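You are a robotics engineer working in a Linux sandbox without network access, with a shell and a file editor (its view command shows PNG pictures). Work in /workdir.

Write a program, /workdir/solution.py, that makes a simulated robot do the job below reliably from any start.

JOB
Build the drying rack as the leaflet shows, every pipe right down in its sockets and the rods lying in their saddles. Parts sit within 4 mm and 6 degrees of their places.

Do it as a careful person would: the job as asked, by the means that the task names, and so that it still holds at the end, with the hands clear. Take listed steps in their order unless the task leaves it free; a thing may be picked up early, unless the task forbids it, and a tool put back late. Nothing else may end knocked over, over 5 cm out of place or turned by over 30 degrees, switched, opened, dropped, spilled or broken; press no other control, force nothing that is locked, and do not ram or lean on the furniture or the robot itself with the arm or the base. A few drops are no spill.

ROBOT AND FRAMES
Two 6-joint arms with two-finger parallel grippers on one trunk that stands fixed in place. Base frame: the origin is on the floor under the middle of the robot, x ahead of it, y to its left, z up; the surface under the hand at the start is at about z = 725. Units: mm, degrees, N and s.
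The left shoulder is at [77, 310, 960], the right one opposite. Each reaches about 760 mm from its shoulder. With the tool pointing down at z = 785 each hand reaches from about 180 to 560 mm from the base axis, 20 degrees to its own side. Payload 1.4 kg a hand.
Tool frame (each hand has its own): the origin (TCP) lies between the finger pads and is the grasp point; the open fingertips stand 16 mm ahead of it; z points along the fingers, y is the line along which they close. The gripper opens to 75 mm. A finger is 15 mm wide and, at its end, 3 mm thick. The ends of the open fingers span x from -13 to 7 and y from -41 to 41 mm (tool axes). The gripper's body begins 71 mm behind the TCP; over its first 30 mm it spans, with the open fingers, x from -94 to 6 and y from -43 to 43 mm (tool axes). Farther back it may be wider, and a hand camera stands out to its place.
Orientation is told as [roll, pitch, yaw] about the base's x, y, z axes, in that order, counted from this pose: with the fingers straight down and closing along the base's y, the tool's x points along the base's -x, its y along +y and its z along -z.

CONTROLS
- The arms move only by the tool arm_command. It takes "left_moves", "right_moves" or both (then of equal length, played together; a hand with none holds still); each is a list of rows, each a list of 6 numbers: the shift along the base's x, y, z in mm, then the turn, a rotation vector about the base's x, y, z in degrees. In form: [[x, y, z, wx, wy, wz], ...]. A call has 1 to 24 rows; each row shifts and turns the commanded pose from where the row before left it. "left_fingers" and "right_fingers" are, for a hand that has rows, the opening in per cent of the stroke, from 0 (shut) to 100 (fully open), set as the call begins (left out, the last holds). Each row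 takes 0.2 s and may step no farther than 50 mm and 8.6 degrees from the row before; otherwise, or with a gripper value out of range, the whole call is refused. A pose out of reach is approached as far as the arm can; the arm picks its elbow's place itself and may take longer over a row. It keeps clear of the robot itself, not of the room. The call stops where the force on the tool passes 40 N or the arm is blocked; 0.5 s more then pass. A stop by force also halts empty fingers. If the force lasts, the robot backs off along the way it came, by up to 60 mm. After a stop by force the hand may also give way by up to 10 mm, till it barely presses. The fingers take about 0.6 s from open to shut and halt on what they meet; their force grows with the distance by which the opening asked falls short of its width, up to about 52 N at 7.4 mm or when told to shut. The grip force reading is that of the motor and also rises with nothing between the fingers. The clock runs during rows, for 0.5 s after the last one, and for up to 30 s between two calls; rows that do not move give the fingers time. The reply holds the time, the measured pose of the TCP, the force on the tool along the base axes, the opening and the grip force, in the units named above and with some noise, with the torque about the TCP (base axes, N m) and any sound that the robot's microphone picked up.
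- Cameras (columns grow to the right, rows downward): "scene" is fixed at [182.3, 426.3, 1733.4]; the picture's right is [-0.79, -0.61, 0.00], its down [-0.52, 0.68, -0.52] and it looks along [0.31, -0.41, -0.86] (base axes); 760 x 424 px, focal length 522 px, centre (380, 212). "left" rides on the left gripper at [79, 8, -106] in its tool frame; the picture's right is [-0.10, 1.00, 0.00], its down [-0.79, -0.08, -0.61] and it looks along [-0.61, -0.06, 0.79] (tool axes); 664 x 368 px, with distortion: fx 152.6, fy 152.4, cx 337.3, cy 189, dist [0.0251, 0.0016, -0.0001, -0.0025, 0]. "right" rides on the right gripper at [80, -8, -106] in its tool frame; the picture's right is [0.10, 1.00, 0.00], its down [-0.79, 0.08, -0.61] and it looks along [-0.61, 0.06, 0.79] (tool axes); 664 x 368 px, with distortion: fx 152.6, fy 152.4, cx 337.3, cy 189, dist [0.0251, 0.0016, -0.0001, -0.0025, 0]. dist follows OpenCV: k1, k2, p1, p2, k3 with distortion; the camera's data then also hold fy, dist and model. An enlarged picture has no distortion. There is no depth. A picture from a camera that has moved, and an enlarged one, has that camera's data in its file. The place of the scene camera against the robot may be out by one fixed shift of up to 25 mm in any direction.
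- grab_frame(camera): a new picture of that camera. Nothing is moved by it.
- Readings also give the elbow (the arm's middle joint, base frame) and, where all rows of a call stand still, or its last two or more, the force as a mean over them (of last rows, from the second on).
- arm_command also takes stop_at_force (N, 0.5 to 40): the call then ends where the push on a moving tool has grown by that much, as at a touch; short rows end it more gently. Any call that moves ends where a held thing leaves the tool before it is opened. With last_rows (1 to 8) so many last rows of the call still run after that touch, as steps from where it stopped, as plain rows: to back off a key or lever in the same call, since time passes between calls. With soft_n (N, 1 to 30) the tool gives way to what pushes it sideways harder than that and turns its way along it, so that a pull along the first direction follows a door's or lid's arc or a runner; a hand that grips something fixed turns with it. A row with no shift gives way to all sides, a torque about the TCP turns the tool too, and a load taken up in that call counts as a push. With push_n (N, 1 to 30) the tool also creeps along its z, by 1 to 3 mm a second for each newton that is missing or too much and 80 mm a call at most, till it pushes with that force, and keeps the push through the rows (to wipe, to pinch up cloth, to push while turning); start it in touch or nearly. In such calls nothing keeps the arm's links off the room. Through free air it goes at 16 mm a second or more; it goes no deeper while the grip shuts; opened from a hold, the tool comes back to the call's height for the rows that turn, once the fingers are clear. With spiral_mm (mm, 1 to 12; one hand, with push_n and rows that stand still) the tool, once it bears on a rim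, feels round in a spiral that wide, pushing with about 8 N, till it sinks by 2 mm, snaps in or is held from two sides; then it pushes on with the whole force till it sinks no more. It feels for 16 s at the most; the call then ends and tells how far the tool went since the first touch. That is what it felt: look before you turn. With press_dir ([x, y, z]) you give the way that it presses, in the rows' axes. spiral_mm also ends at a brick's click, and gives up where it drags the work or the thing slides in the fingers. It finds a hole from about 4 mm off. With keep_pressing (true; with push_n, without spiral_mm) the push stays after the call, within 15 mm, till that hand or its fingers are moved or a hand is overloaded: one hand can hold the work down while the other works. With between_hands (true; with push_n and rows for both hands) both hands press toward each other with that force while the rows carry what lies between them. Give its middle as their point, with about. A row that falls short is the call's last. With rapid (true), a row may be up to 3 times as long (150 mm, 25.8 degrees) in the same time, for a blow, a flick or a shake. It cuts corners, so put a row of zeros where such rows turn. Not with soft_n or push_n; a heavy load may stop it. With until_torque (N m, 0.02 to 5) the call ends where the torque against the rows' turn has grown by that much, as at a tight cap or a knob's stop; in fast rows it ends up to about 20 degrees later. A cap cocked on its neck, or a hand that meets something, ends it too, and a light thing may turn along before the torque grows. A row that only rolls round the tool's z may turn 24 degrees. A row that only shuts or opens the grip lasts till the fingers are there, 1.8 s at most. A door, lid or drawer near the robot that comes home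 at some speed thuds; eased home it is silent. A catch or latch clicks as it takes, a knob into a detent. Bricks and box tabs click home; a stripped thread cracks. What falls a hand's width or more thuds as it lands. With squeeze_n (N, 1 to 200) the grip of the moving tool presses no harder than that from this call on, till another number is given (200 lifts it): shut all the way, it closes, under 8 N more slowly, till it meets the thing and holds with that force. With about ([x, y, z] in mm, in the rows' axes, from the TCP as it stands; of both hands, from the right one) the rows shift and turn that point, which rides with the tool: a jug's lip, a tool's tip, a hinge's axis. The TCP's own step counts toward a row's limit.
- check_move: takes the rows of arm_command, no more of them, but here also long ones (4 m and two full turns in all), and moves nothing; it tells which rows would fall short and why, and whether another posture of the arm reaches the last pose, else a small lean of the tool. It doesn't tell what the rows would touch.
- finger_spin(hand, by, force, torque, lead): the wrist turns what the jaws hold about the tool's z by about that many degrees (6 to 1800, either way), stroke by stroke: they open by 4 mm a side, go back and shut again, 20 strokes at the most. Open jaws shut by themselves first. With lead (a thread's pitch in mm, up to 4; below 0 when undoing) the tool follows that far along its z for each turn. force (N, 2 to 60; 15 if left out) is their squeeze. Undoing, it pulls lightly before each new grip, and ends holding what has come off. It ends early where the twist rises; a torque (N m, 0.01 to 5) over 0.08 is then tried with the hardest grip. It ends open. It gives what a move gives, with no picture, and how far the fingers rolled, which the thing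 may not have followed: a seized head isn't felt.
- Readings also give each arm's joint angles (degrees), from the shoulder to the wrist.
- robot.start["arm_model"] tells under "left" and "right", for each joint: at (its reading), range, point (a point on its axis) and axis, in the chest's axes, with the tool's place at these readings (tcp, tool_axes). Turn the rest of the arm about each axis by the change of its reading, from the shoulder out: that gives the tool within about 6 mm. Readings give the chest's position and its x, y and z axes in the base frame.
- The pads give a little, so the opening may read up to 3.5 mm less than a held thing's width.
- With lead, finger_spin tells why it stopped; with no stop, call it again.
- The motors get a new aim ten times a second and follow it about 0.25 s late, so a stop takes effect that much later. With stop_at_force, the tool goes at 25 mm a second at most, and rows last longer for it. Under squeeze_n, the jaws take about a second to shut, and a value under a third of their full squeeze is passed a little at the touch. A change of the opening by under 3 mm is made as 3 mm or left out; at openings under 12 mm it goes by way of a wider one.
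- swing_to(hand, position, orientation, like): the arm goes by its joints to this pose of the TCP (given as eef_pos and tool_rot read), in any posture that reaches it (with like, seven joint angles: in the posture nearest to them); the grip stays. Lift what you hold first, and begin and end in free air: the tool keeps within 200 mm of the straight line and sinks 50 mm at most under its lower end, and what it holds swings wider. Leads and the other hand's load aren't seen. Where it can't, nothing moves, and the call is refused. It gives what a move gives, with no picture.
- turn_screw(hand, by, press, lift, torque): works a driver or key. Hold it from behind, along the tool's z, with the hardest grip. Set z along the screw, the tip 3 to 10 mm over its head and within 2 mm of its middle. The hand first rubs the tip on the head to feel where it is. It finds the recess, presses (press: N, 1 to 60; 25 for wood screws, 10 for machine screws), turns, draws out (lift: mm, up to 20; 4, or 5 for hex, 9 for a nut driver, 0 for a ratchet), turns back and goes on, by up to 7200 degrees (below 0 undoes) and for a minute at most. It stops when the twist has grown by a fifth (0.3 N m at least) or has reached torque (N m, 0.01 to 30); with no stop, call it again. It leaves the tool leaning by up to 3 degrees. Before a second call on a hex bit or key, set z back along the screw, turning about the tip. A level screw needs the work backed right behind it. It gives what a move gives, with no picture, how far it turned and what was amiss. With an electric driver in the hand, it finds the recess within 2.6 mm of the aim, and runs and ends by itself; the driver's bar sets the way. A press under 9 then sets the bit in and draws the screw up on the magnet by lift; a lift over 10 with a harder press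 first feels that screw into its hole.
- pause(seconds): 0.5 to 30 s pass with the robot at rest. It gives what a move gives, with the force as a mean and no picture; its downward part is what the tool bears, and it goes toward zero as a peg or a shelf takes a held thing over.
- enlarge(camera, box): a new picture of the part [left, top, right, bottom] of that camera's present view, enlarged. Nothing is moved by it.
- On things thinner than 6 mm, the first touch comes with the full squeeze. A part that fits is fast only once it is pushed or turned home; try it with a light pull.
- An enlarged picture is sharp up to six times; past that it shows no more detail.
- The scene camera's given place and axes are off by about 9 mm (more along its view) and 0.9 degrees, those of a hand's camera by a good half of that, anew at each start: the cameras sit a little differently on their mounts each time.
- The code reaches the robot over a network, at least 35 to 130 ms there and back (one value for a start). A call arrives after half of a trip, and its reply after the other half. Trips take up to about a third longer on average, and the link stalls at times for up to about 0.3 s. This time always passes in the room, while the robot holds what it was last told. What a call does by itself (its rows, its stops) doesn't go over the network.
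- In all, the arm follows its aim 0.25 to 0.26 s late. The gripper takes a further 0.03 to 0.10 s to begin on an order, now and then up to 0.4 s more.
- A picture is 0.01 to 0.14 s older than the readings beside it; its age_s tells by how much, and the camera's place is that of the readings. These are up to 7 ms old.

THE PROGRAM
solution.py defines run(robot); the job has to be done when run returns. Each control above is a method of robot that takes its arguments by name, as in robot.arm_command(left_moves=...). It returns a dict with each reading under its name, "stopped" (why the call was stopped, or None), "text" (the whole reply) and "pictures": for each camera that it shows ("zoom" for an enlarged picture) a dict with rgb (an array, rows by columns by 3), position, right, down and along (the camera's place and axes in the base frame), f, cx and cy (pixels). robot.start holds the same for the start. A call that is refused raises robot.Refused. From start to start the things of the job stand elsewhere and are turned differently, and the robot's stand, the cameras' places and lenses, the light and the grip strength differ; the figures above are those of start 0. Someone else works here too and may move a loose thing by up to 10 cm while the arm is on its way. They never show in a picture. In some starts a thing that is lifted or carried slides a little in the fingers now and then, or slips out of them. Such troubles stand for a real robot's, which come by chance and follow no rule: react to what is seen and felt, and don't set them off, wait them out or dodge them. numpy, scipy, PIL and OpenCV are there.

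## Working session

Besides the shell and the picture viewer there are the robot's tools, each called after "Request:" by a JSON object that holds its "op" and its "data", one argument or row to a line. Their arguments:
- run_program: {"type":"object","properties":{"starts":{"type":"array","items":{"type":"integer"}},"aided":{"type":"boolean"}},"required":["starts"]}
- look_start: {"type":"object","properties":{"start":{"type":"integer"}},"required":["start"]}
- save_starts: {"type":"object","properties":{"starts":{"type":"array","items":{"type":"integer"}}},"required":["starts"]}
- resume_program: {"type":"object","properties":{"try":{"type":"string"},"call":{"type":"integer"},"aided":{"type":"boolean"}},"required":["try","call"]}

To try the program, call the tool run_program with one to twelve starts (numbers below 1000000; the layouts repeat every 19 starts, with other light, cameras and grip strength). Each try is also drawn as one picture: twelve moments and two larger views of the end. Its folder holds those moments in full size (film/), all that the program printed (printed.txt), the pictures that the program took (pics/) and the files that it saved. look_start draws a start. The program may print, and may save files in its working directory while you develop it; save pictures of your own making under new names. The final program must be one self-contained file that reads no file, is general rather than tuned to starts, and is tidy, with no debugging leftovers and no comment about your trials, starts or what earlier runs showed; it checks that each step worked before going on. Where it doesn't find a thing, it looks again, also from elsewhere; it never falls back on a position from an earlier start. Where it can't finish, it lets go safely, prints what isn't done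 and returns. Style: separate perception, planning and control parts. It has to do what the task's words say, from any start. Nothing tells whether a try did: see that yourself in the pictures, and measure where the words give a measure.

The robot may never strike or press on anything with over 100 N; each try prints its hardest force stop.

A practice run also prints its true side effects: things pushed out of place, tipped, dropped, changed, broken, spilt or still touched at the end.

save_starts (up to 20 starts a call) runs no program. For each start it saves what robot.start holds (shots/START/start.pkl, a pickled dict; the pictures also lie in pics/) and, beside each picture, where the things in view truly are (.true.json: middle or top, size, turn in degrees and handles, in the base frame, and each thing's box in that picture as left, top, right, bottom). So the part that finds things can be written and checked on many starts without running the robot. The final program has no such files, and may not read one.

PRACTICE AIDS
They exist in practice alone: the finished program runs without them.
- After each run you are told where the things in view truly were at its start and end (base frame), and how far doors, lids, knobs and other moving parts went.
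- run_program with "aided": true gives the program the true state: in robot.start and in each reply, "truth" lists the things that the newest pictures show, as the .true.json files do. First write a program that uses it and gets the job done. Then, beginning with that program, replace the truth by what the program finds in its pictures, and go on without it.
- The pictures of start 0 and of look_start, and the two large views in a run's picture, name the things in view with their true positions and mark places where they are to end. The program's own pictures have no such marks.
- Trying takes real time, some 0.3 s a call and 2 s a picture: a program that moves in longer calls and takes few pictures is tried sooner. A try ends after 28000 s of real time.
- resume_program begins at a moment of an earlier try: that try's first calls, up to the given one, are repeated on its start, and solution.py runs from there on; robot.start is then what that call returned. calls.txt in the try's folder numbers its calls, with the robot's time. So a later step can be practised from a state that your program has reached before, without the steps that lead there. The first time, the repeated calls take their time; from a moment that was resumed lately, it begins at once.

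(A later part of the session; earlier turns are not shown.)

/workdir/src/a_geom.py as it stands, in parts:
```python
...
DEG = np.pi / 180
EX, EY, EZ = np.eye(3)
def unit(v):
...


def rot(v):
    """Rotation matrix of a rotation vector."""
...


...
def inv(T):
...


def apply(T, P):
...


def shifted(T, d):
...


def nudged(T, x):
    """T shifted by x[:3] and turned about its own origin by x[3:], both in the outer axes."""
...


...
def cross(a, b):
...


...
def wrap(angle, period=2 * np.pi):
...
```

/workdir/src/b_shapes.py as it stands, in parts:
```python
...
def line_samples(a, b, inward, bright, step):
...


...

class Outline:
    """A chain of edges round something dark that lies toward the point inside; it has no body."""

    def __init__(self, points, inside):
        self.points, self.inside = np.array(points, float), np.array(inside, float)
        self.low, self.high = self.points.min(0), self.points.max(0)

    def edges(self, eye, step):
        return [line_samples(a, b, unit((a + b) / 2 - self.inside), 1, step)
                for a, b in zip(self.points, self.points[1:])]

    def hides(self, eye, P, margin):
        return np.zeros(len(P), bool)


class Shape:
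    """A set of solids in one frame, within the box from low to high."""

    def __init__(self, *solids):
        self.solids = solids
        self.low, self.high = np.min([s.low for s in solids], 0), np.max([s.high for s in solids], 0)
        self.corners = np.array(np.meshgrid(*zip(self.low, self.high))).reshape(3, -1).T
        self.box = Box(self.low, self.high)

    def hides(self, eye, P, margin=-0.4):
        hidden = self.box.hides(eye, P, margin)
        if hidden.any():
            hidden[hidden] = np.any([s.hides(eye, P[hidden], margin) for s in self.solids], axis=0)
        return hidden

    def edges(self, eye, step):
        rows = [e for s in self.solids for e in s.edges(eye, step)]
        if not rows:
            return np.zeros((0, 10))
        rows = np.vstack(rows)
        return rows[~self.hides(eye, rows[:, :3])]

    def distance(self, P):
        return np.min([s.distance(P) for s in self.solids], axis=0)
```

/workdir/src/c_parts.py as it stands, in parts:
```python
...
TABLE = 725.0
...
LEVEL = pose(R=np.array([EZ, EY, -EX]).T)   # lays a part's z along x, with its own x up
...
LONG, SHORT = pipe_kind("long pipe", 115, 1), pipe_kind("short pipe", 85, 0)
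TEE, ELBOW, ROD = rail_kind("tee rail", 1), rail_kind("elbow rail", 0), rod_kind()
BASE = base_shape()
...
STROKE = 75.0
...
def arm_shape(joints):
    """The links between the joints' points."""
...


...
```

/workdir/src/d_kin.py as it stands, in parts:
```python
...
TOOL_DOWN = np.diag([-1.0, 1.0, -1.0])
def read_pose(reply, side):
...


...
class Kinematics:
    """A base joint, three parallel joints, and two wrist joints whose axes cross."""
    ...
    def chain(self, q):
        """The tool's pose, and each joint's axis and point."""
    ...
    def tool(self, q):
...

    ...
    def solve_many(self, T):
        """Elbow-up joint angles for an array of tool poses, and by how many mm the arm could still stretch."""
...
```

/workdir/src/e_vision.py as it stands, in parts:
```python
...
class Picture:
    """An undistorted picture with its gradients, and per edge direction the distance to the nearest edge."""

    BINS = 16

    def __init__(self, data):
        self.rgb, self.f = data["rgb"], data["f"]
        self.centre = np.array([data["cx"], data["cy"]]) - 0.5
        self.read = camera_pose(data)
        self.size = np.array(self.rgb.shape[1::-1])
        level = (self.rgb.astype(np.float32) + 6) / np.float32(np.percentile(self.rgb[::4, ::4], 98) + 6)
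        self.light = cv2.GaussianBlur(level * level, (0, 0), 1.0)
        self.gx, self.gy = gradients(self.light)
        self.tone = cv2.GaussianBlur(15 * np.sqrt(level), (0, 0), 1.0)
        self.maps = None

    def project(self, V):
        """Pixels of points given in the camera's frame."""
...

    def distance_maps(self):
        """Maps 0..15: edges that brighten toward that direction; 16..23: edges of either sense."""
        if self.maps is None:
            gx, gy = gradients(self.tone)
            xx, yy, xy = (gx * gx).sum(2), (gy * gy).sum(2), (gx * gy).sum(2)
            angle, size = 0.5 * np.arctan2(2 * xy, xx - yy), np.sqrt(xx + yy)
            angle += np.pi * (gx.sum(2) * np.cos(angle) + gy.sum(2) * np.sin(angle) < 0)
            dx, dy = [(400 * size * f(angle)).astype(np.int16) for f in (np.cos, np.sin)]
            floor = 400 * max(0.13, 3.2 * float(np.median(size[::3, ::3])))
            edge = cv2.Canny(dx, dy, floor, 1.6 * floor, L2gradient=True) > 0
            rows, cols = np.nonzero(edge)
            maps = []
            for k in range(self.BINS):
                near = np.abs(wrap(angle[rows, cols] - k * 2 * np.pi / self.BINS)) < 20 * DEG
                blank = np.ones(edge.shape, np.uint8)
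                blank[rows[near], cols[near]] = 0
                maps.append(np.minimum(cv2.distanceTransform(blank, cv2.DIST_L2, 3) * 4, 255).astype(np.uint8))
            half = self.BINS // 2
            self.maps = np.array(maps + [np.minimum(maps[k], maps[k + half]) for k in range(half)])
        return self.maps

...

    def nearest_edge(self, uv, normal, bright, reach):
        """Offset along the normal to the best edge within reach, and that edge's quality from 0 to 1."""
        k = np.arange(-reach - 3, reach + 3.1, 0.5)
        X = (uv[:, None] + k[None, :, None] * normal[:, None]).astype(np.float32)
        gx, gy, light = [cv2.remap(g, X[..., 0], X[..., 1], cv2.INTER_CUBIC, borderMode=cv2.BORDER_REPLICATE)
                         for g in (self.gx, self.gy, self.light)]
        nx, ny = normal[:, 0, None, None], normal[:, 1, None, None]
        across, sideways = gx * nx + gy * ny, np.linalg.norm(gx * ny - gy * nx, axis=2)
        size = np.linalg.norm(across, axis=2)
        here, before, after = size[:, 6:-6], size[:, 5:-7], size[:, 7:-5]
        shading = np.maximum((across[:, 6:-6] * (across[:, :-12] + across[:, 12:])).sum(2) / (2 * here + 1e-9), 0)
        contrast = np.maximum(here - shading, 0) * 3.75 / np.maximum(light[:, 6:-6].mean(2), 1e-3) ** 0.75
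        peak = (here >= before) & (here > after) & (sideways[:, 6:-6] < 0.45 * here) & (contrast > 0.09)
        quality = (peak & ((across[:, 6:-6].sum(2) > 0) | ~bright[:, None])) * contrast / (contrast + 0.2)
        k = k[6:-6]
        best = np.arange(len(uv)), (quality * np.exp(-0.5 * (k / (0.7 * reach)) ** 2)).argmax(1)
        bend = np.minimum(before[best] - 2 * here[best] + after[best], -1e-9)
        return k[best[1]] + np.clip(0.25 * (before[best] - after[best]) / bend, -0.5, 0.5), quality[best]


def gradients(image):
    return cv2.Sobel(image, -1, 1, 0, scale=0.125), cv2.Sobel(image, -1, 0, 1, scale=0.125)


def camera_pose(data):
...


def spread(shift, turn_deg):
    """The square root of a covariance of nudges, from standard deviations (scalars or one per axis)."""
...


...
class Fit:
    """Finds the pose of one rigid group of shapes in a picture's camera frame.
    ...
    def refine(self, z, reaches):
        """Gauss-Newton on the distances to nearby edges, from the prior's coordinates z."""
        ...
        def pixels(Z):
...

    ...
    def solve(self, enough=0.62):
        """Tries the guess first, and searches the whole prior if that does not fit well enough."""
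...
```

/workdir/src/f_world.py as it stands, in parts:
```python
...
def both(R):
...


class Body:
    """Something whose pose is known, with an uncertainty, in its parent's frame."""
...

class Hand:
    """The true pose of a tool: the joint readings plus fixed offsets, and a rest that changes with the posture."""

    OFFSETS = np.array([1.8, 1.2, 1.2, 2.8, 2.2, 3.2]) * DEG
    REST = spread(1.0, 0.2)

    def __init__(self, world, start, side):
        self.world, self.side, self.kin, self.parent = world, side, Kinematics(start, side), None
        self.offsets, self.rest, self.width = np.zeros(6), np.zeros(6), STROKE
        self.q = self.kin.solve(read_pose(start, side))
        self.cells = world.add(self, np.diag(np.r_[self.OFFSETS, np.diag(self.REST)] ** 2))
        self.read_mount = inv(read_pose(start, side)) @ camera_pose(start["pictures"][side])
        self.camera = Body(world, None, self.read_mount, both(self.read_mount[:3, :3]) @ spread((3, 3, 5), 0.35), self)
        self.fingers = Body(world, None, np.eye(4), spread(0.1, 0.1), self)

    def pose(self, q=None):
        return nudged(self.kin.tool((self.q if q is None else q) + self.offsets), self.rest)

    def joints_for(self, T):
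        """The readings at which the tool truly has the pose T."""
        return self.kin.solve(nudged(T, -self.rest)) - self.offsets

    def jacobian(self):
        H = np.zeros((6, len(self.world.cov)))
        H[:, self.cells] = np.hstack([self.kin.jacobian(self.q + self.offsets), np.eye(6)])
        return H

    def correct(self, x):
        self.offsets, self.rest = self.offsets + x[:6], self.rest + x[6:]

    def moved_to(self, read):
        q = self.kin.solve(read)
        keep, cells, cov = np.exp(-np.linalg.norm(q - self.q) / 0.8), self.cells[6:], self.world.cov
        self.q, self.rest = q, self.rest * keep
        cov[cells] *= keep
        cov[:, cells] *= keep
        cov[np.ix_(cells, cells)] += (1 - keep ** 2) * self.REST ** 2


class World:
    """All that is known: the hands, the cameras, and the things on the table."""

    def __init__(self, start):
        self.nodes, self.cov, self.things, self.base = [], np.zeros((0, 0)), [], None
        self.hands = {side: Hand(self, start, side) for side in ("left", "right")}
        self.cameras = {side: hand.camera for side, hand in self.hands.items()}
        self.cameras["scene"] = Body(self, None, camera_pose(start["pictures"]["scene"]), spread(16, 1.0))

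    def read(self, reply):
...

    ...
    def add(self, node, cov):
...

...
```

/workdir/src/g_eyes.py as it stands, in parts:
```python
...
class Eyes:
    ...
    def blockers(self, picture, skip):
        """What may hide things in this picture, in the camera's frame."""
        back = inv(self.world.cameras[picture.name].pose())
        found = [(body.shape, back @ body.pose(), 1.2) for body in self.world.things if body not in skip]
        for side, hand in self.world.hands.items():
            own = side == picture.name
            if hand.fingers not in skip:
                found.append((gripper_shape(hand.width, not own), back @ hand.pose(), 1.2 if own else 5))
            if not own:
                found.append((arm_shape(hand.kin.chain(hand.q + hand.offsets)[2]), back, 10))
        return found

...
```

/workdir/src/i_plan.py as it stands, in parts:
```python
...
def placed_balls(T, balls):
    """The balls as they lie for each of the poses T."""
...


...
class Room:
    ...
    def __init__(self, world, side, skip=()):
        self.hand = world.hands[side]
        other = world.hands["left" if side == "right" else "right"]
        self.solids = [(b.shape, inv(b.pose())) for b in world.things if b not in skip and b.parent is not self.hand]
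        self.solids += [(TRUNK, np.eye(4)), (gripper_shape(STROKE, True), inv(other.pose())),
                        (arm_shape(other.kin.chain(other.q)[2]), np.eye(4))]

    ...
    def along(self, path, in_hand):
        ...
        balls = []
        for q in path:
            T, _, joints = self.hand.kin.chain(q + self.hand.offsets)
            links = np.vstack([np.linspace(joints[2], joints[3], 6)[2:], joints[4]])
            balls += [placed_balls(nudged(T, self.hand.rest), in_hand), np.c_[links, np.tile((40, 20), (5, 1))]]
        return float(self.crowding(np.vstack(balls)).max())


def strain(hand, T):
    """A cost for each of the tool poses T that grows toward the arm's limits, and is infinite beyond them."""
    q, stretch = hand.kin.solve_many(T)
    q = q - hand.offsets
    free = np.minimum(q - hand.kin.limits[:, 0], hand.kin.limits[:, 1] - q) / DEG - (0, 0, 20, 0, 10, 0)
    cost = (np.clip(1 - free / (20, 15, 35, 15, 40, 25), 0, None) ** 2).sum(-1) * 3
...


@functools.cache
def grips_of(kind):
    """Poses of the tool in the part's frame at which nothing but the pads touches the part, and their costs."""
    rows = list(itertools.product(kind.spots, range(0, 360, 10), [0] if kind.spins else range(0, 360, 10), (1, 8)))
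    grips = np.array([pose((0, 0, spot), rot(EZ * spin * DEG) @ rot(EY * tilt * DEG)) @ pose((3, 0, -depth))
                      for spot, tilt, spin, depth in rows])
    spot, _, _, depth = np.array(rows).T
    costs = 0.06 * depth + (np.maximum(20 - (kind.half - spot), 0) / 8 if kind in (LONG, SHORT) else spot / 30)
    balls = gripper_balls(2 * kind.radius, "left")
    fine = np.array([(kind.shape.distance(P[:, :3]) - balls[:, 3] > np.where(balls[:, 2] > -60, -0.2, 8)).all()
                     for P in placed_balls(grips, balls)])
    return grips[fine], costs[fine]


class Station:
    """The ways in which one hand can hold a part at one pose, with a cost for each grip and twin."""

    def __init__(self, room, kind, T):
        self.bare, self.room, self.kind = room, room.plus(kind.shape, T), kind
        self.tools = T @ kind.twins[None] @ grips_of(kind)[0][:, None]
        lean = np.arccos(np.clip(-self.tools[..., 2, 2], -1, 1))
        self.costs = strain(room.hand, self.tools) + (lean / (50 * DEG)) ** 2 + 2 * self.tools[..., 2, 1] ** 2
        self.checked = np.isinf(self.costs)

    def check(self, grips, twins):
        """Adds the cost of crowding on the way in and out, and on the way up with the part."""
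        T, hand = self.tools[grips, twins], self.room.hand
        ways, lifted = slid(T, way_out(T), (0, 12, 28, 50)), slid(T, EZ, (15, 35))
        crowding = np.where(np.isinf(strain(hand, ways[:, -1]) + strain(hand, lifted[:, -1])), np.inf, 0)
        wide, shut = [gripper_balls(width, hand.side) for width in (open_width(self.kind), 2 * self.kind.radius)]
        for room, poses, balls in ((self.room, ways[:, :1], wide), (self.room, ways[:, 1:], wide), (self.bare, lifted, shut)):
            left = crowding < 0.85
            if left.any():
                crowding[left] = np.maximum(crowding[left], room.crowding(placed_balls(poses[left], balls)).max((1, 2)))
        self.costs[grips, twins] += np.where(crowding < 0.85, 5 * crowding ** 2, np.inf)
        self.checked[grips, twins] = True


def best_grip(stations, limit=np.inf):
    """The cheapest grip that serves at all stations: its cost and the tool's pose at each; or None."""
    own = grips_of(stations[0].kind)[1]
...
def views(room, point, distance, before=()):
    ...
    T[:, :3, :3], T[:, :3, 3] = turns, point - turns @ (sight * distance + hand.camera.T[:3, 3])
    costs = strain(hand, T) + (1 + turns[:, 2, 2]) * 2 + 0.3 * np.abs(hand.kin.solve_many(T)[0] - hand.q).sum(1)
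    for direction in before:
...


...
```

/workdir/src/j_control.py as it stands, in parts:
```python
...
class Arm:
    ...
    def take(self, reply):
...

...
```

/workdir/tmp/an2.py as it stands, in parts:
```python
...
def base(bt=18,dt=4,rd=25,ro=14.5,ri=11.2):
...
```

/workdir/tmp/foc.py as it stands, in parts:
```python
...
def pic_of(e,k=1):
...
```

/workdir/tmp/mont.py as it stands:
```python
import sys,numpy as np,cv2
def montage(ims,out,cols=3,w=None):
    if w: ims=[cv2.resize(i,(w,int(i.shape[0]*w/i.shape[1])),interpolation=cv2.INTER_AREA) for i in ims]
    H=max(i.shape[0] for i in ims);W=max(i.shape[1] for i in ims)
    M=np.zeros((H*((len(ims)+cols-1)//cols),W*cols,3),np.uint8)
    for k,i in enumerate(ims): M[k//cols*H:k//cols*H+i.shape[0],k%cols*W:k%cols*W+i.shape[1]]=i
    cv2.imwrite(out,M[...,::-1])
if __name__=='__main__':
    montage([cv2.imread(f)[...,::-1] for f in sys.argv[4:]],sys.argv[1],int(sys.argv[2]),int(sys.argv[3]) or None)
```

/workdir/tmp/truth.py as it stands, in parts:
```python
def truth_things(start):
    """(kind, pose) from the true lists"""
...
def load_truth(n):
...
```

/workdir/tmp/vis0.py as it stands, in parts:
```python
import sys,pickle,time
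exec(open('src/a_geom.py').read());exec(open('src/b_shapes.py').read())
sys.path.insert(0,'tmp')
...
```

```bash
cd /workdir; cp -r src bak/src2; python3 - <<'E'
p='src/f_world.py';s=open(p).read()
a=s.index('class Hand:');b=s.index('class World:')
s=s[:a]+'''class Hand:
    """The true pose of a tool: the joint readings plus fixed offsets, a fixed shift that leaves the TCP nearly
    right straight ahead of the shoulder, and a rest that changes with the posture."""

    OFFSETS = np.array([0.4, 0.5, 0.4, 2.7, 1.8, 3.0]) * DEG
    REST = spread(1.2, 0.33)

    def __init__(self, world, start, side):
        self.world, self.side, self.kin, self.parent = world, side, Kinematics(start, side), None
        self.offsets, self.shift, self.rest, self.width = np.zeros(6), np.zeros(3), np.zeros(6), STROKE
        self.q = self.kin.solve(read_pose(start, side))
        ahead = self.kin.solve(pose((450, self.kin.points[0, 1], TABLE + 40), TOOL_DOWN))
        root = np.diag(np.r_[self.OFFSETS, 2, 2, 2.5, np.diag(self.REST)])
        root[6:9, :6] = -self.kin.jacobian(ahead)[:3] * self.OFFSETS
        self.cells = world.add(self, root @ root.T)
        self.read_mount = inv(read_pose(start, side)) @ camera_pose(start["pictures"][side])
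        self.camera = Body(world, None, self.read_mount, both(self.read_mount[:3, :3]) @ spread((3.3, 3.3, 9), 0.38), self)
        self.fingers = Body(world, None, np.eye(4), spread(0.1, 0.1), self)

    def pose(self, q=None):
        return nudged(shifted(self.kin.tool((self.q if q is None else q) + self.offsets), self.shift), self.rest)

    def joint_points(self, q=None):
        return self.kin.chain((self.q if q is None else q) + self.offsets)[2] + self.shift

    def joints_for(self, T):
        """The readings at which the tool truly has the pose T."""
        return self.kin.solve(shifted(nudged(T, -self.rest), -self.shift)) - self.offsets

    def joints_for_many(self, T):
        """Roughly the same for an array of poses, and by how many mm the arm could still stretch."""
        q, stretch = self.kin.solve_many(pose(-self.shift) @ T)
        return q - self.offsets, stretch

    def jacobian(self):
        H = np.zeros((6, len(self.world.cov)))
        H[:, self.cells] = np.hstack([self.kin.jacobian(self.q + self.offsets), np.eye(6)[:, :3], np.eye(6)])
        return H

    def correct(self, x):
        self.offsets, self.shift, self.rest = self.offsets + x[:6], self.shift + x[6:9], self.rest + x[9:]

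    def moved_to(self, read):
        q = self.kin.solve(read)
        keep, cells, cov = np.exp(-np.linalg.norm(q - self.q) / 0.8), self.cells[9:], self.world.cov
        self.q, self.rest = q, self.rest * keep
        cov[cells] *= keep
        cov[:, cells] *= keep
        cov[np.ix_(cells, cells)] += (1 - keep ** 2) * self.REST ** 2


'''+s[b:]
s=s.replace('camera_pose(start["pictures"]["scene"]), spread(16, 1.0))','camera_pose(start["pictures"]["scene"]), spread(15, 0.8))')
open(p,'w').write(s)
p='src/g_eyes.py';s=open(p).read()
s=s.replace('arm_shape(hand.kin.chain(hand.q + hand.offsets)[2])','arm_shape(hand.joint_points())');open(p,'w').write(s)
p='src/i_plan.py';s=open(p).read()
s=s.replace('arm_shape(other.kin.chain(other.q)[2])','arm_shape(other.joint_points())')
s=s.replace('''            T, _, joints = self.hand.kin.chain(q + self.hand.offsets)
''','''            joints = self.hand.joint_points(q)
''').replace('placed_balls(nudged(T, self.hand.rest), in_hand)','placed_balls(self.hand.pose(q), in_hand)')
s=s.replace('''    q, stretch = hand.kin.solve_many(T)
    q = q - hand.offsets
''','''    q, stretch = hand.joints_for_many(T)
''').replace('hand.kin.solve_many(T)[0] - hand.q','hand.joints_for_many(T)[0] - hand.q')
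open(p,'w').write(s)
E
cd tmp; cat > room2.py <<'E'
from foc import *
out={}
ims=[]
for n in (0,1,2,3,4,5,7,11,12,16,17):
    LOG,S=pickle.load(open(f'/workdir/runs/011_start{n}/log.pkl','rb'));base,parts=truth_things(load_truth(n))
    O=pose(base[:3,3]);P=[(BASE,inv(O)@base)]+[(k.shape,inv(O)@T) for k,T in parts]
    s=2;X,Y=np.meshgrid(np.arange(1100,100,-s),np.arange(900,-900,-s),indexing='ij');im=np.zeros(X.shape+(3,),np.uint8)
    C0=None
    for e in [LOG[1],LOG[0],LOG[2]]+LOG[3:]:
        p=pic_of(e);C=e.get('C',S['scene'] if C0 is None else C0)
        F=Fit(p,P,inv(C)@O,spread(8,1.)).solve(0.9);F.__dict__.update(F.refine(F.z,(3,2,2)));C=O@inv(F.T)
        if e['tag']=='scene':
            if C0 is None: C0=C
            C=C0
            uv=p.project(apply(inv(C),np.stack([X,Y,X*0+TABLE],-1))).astype(np.float32)
            r=cv2.remap(p.rgb,uv[...,0],uv[...,1],cv2.INTER_LINEAR);m=r.sum(2)>im.sum(2)*100;im[m]=r[m]
        e['true']=C
    pickle.dump((LOG,S),open(f'/workdir/runs/011_start{n}/log.pkl','wb'))
    cv2.imwrite(f'top{n}.png',im[...,::-1]);print(n,C0[:3,3])
E
python3 room2.py; python3 mont.py m.png 2 0 top0.png top3.png top4.png top7.png
```

```text
0 [ 179.39  413.23 1709.76]
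1 [ 154.44   -8.4  1883.46]
2 [ 263.67  740.71 1657.41]
3 [-324.44  874.28 2182.18]
4 [  78.15 -365.65 1697.8 ]
5 [-260.29 -736.3  1848.46]
7 [ 249.62 -650.86 1545.96]
11 [ 178.99 -682.07 1556.8 ]
12 [ 178.88  410.67 1742.14]
16 [ 297.38  803.69 1390.32]
17 [ 157.51 1098.57 1640.3 ]
```

View /workdir/tmp/m.png

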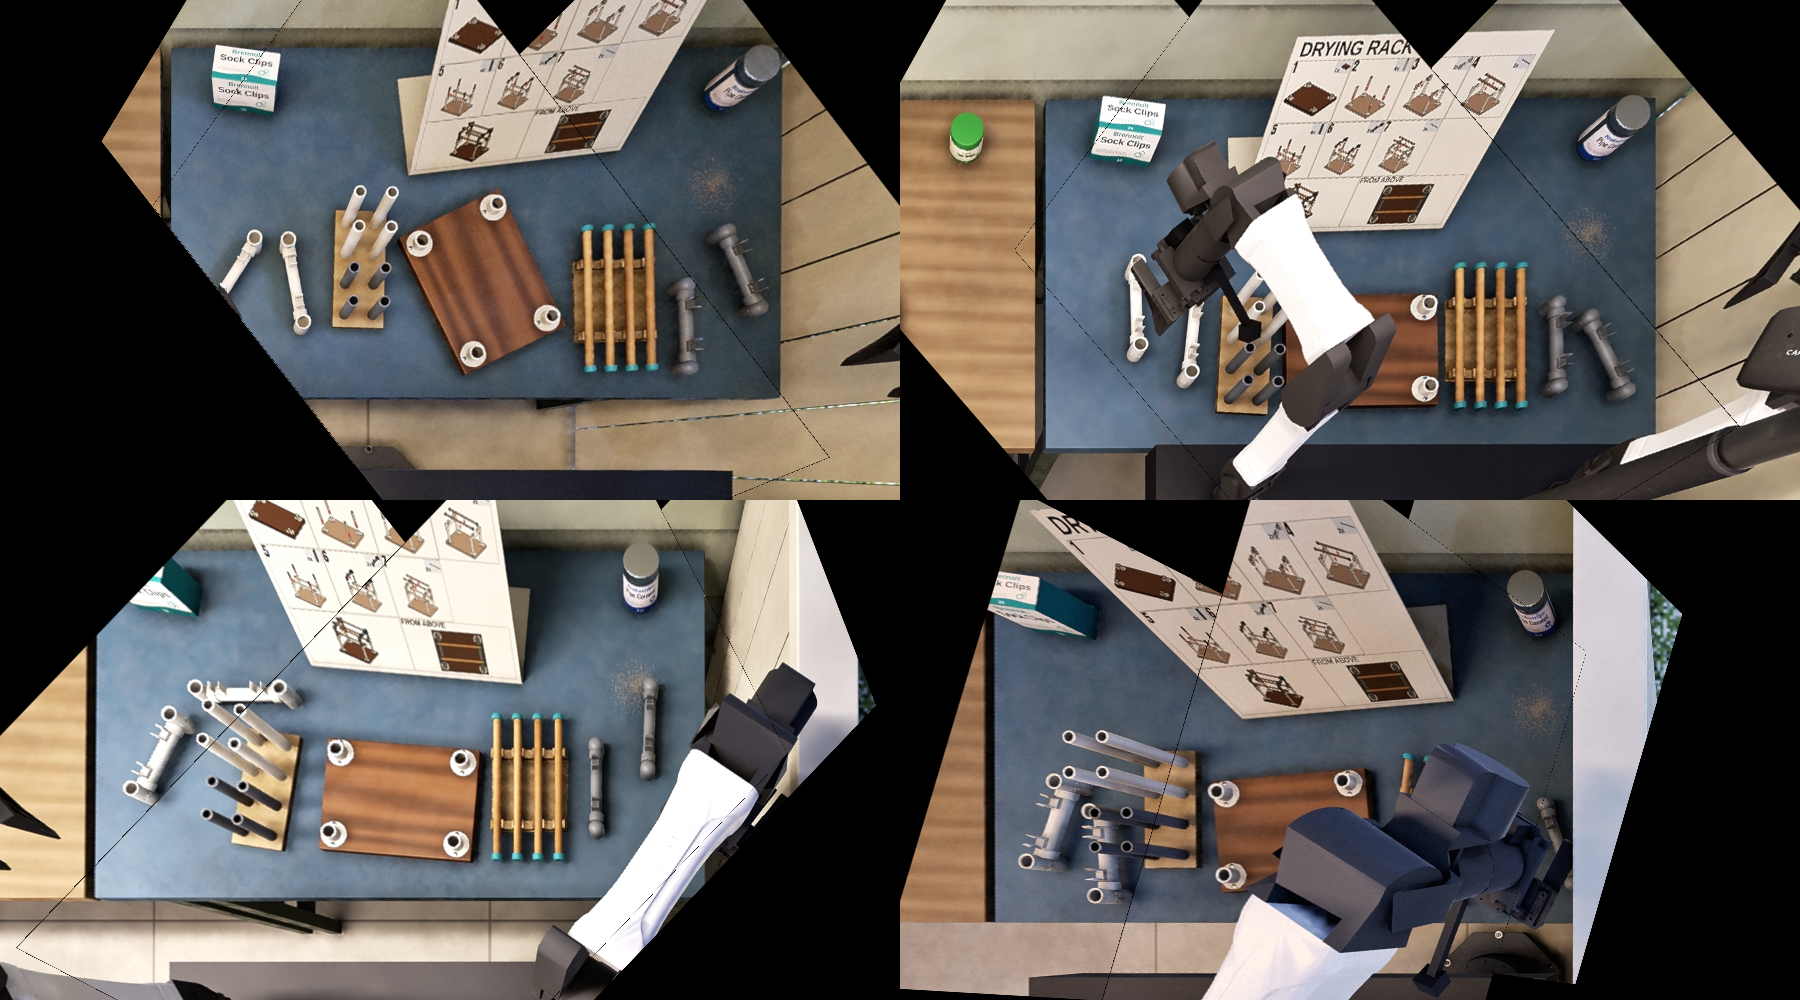

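```bash
cd /workdir; python3 - <<'E'
p='src/b_shapes.py';s=open(p).read()
a=s.index('class Outline:');b=s.index('class Shape:')
s=s[:a]+'''class Outline:
    """A chain of edges round something dark, or bright, that lies toward the point inside; it has no body."""

    def __init__(self, points, inside, bright=False):
        self.points, self.inside, self.sign = np.array(points, float), np.array(inside, float), -1 if bright else 1
        self.low, self.high = self.points.min(0), self.points.max(0)

    def edges(self, eye, step):
        return [line_samples(a, b, self.sign * unit((a + b) / 2 - self.inside), 1, step)
                for a, b in zip(self.points, self.points[1:])]

    def hides(self, eye, P, margin):
        return np.zeros(len(P), bool)

    def distance(self, P):
        return np.full(len(P), np.inf)


'''+s[b:]
open(p,'w').write(s)

p='src/e_vision.py';s=open(p).read()
a=s.index('    def distance_maps(self):');b=s.index('    def nearest_edge(self')
s=s[:a]+'''    @functools.cached_property
    def edge_points(self):
        """The pixels on edges, and for each the angle of the direction in which the picture brightens."""
        gx, gy = gradients(self.tone)
        xx, yy, xy = (gx * gx).sum(2), (gy * gy).sum(2), (gx * gy).sum(2)
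        angle, size = 0.5 * np.arctan2(2 * xy, xx - yy), np.sqrt(xx + yy)
        angle += np.pi * (gx.sum(2) * np.cos(angle) + gy.sum(2) * np.sin(angle) < 0)
        dx, dy = [(400 * size * f(angle)).astype(np.int16) for f in (np.cos, np.sin)]
        floor = 400 * max(0.13, 3.2 * float(np.median(size[::3, ::3])))
        rows, cols = np.nonzero(cv2.Canny(dx, dy, floor, 1.6 * floor, L2gradient=True))
        return np.c_[cols, rows], angle[rows, cols]

    @functools.cached_property
    def maps(self):
        return edge_maps(*self.edge_points, self.size)

    def edge_distance(self, uv, normal_angle, bright):
        """Distance in pixels from each point to an edge of its direction; NaN outside the picture."""
        px = np.rint(uv).astype(int)
        u, v = np.clip(px[..., 0], 0, self.size[0] - 1), np.clip(px[..., 1], 0, self.size[1] - 1)
        distance = self.maps[map_index(normal_angle, bright), v, u] * np.float32(0.25)
        return np.where((u == px[..., 0]) & (v == px[..., 1]), distance, np.nan)

'''+s[b:]
s=s.replace('''    BINS = 16

''','').replace('''        self.maps = None
''','')
s=s.replace('''def gradients(image):''','''def edge_maps(pixels, angles, size):
    """Quarter pixels to the nearest edge. Maps 0..15: edges that brighten toward that direction; 16..23: either way."""
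    maps = []
    for k in range(16):
        near = pixels[np.abs(wrap(angles - k * np.pi / 8)) < 20 * DEG]
        blank = np.ones(size[::-1], np.uint8)
        blank[near[:, 1], near[:, 0]] = 0
        maps.append(np.minimum(cv2.distanceTransform(blank, cv2.DIST_L2, 3) * 4, 255).astype(np.uint8))
    return np.array(maps + [np.minimum(maps[k], maps[k + 8]) for k in range(8)])


def map_index(normal_angle, bright):
    k = np.rint(normal_angle * 8 / np.pi).astype(int) % 16
    return np.where(bright, k, 16 + k % 8)


def gradients(image):''')
s+='''@functools.cache
def template(shape, direction):
    """A sample of the edges that a shape shows toward a direction."""
    rows = shape.edges(unit(np.array(direction) + 0.01) * 600, 3.0)
    return rows[np.linspace(0, len(rows) - 1, 70).astype(int)]


class Sweep:
    """A picture's edges cast onto a level plane, over which a shape can be slid and turned cheaply."""

    PITCH, LOW, SIZE = 2.0, np.array([-120.0, -960.0]), np.array([640, 1000])

    def __init__(self, picture, camera, height, tolerance):
        self.picture, self.camera, self.height = picture, camera, height
        uv, angle = picture.edge_points
        normal = np.c_[np.cos(angle), np.sin(angle), 0 * angle] @ camera[:3, :3].T
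        rays = np.c_[uv - picture.centre, np.full(len(uv), picture.f)] @ camera[:3, :3].T
        down = unit(rays)[:, 2] < -0.3
        at, angle = self.cast(camera[:3, 3] + rays[down], cross(normal[down], camera[:3, 2]), normal[down])
        inside = (at >= 0).all(1) & (at < self.SIZE).all(1)
        self.miss = np.minimum(edge_maps(at[inside], angle[inside], self.SIZE) * np.float32(25 * self.PITCH / tolerance), 100)
        self.miss = self.miss.astype(np.uint8)
        self.miss[:, ~self.shown(np.stack(np.meshgrid(*map(np.arange, self.SIZE)), -1))] = 70

    def point(self, cell):
        xy = self.LOW + cell * self.PITCH
        return np.concatenate([xy, np.full(xy.shape[:-1] + (1,), self.height)], -1)

    def shown(self, cells):
        V = apply(inv(self.camera), self.point(cells))
        return (np.abs(self.picture.project(V) - self.picture.size / 2) < self.picture.size / 2 - 2).all(-1) & (V[..., 2] > 5)

    def cast(self, P, tangent, inward):
        """The cells behind edge points, as seen from the camera, and the angles of the edges' normals there."""
        eye = self.camera[:3, 3]
        at, along, across = [eye[:2] + (X - eye)[:, :2] * (self.height - eye[2]) / (X - eye)[:, 2:]
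                             for X in (P, P + 0.1 * tangent, P + 0.1 * inward)]
        along, across = unit(along - at), across - at
        across -= along * (along * across).sum(1, keepdims=True)
        return np.rint((at - self.LOW) / self.PITCH).astype(int), np.arctan2(across[:, 1], across[:, 0])

    def poses(self, shape, rest, period, area, count):
        """The best-matching distinct poses of a shape that is turned like rest and then by up to period about the
        vertical, with its origin in the area (low and high corner)."""
        extent = np.abs(apply(pose(R=rest[:3, :3]), shape.corners)).max(0)
        turns = [rot(EZ * yaw) @ rest[:3, :3] for yaw in np.arange(0, period + 1e-6, 8 / extent[:2].max())]
        half = int(np.clip(4 * (self.camera[2, 3] - self.height) / extent[2], 24, 70) / self.PITCH / 2) * 2
        slides = np.stack(np.meshgrid(*[np.arange(-half, half, 2)] * 2), -1).reshape(-1, 2)
        low, high = [(np.array(corner) - self.LOW) // self.PITCH for corner in area]
        found = []
        for cell in itertools.product(*[np.arange(a + half, b + half, 2 * half, dtype=int) for a, b in zip(low, high)]):
            if self.shown(cell + slides[::7]).any():
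                centre, scores = self.point(np.array(cell)), []
                for R in turns:
                    E = template(shape, tuple(np.rint(unit((self.camera[:3, 3] - centre) @ R) * 5)))
                    at, angle = self.cast(centre + E[:, :3] @ R.T, E[:, 3:6] @ R.T, E[:, 6:9] @ R.T)
                    index = (map_index(angle, E[:, 9] > 0) * self.SIZE[1] + at[:, 1]) * self.SIZE[0] + at[:, 0]
                    scores.append(self.miss.take(index[:, None] + slides @ (1, self.SIZE[0]), mode="clip").sum(0) / len(E))
                found.append(np.c_[np.min(scores, 0), self.point(cell + slides), np.argmin(scores, 0)])
        found, poses = np.vstack(found + [np.zeros((0, 5))]), []
        found = found[np.argsort(found[:, 0])]
        while len(found) and len(poses) < count and found[0, 0] < 62:
            poses.append(pose(found[0, 1:4], turns[int(found[0, 4])]))
            found = found[shape.box.distance(apply(inv(poses[-1]), found[:, 1:4]) * 1.5) > 6]
        return poses


'''
open(p,'w').write(s)
E
cd tmp; cat > se1.py <<'E'
from foc import *
for n in map(int,sys.argv[1:]):
    LOG,S=pickle.load(open(f'/workdir/runs/011_start{n}/log.pkl','rb'));base,parts=truth_things(load_truth(n))
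    for e in LOG[3:]:
        p=pic_of(e);C=e['true'];out=f"{n} {e['name'][0]}"
        for kind,rest,period,cnt in ((LONG,pose((0,0,12+57.5)),0,10),(SHORT,pose((0,0,12+42.5)),0,10),(TEE,TEE.rests[0],np.pi,5),(ELBOW,ELBOW.rests[0],np.pi,5),(ROD,shifted(LEVEL,EZ*23),np.pi,8)):
            t=time.process_time();sw=Sweep(p,C,TABLE+rest[2,3],6);t1=time.process_time()
            Ts=sw.poses(kind.shape,rest,period,((200,-680),(780,680)),cnt);t2=time.process_time()
            true=[T for k,T in parts if k is kind];vis=sum(sw.shown((T[:2,3]-sw.LOW)/2) for T in true)
            out+=f' | {kind.name[:5]} {vis} '+''.join('#' if min(np.linalg.norm(T[:3,3]-U[:3,3]) for U in true)<8 else 'o' if min(np.linalg.norm(T[:3,3]-U[:3,3]) for U in true)<20 else '.' for T in Ts)+f' {t1-t:.1f}+{t2-t1:.1f}'
        print(out,flush=True)
E
python3 se1.py 0 3 4 7 16
```

```text
0 l | long  4 ###oooo... 0.4+0.2 | short 4 #...##...# 0.3+0.1 | tee r 1 ##.o. 0.2+0.8 | elbow 0 ..... 0.2+0.7 | rod 0 ........ 0.3+0.6
0 l | long  2 #..o...... 0.3+0.1 | short 4 ...#...... 0.2+0.1 | tee r 2 ## 0.2+0.6 | elbow 0 ..... 0.3+0.6 | rod 0 ........ 0.2+0.6
0 r | long  0 .......... 0.3+0.1 | short 0 .......... 0.2+0.1 | tee r 0 .. 0.3+0.6 | elbow 0 ..... 0.2+0.5 | rod 3 ###..... 0.2+0.6
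0 r | long  0 ...... 0.4+0.1 | short 0 .......... 0.2+0.1 | tee r 0 .. 0.2+0.5 | elbow 2 ##... 0.2+0.5 | rod 3 .#o...#. 0.3+0.6
3 l | long  4 ####o..ooo 0.3+0.1 | short 4 .####..... 0.2+0.1 | tee r 1 #.... 0.2+0.5 | elbow 0 ..... 0.3+0.7 | rod 0 ........ 0.2+0.7
3 l | long  4 #o..o..... 0.3+0.2 | short 4 ####..o.oo 0.4+0.1 | tee r 2 ## 0.2+0.6 | elbow 0 ..... 0.2+0.5 | rod 0 ........ 0.2+0.6
3 r | long  0 ....... 0.3+0.1 | short 0 .......... 0.2+0.1 | tee r 0 .. 0.2+0.7 | elbow 1 #.... 0.2+0.7 | rod 3 .###o... 0.3+0.7
3 r | long  0 .......... 0.3+0.1 | short 0 .......... 0.3+0.1 | tee r 0 . 0.2+0.5 | elbow 2 ##... 0.3+0.6 | rod 3 .#....#. 0.3+0.8
4 l | long  4 ##o...o... 0.4+0.1 | short 4 ##.#.#.... 0.3+0.1 | tee r 2 .. 0.3+0.8 | elbow 0 ..... 0.3+0.8 | rod 0 .#....o. 0.4+0.9
4 l | long  4 ##o#o.#.oo 0.3+0.1 | short 4 ###.....#. 0.3+0.1 | tee r 2 ##... 0.3+0.6 | elbow 0 ..... 0.3+0.5 | rod 0 ........ 0.2+0.5
4 r | long  0 .......... 0.5+0.2 | short 0 .......... 0.3+0.1 | tee r 0 ..... 0.2+0.7 | elbow 2 ..... 0.3+0.7 | rod 3 ##.#.... 0.3+0.8
4 r | long  0 .......... 0.3+0.1 | short 0 .......... 0.2+0.1 | tee r 0 ..... 0.3+0.5 | elbow 1 #.... 0.4+0.4 | rod 0 ........ 0.3+0.4
7 l | long  4 ##o#..o.o. 0.3+0.1 | short 4 ###..#.... 0.2+0.1 | tee r 2 #.. 0.3+0.5 | elbow 0 ..... 0.2+0.6 | rod 0 ........ 0.3+0.8
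7 l | long  4 ####o..o.o 0.3+0.1 | short 4 ####...... 0.2+0.1 | tee r 2 ##... 0.2+0.4 | elbow 0 ..... 0.2+0.4 | rod 0 ...... 0.2+0.3
7 r | long  0 .......... 0.3+0.1 | short 0 .......... 0.2+0.1 | tee r 0 ..... 0.2+1.2 | elbow 2 ...#. 0.3+1.2 | rod 3 #.##.... 0.3+1.0
7 r | long  0 .......... 0.4+0.1 | short 0 .......... 0.2+0.1 | tee r 0 ..... 0.2+0.5 | elbow 2 ##... 0.2+0.5 | rod 1 .#.#..o. 0.3+0.5
16 l | long  4 ##.#..oo.. 0.3+0.2 | short 4 ####.....o 0.3+0.1 | tee r 1 #.... 0.2+0.5 | elbow 0 ..... 0.3+0.5 | rod 0 ........ 0.2+0.7
16 l | long  4 .......#.o 0.3+0.1 | short 4 ###.#..... 0.4+0.1 | tee r 2 ##... 0.2+0.7 | elbow 0 ..... 0.2+0.6 | rod 0 ........ 0.3+0.6
16 r | long  0 .......... 0.3+0.1 | short 0 .......... 0.2+0.1 | tee r 0 ... 0.2+0.5 | elbow 2 ..#.. 0.4+0.7 | rod 3 o#.#.... 0.3+0.7
16 r | long  0 .......... 0.3+0.1 | short 0 .......... 0.3+0.1 | tee r 0 ..... 0.2+0.3 | elbow 2 ##..o 0.2+0.3 | rod 0 ........ 0.2+0.4
```

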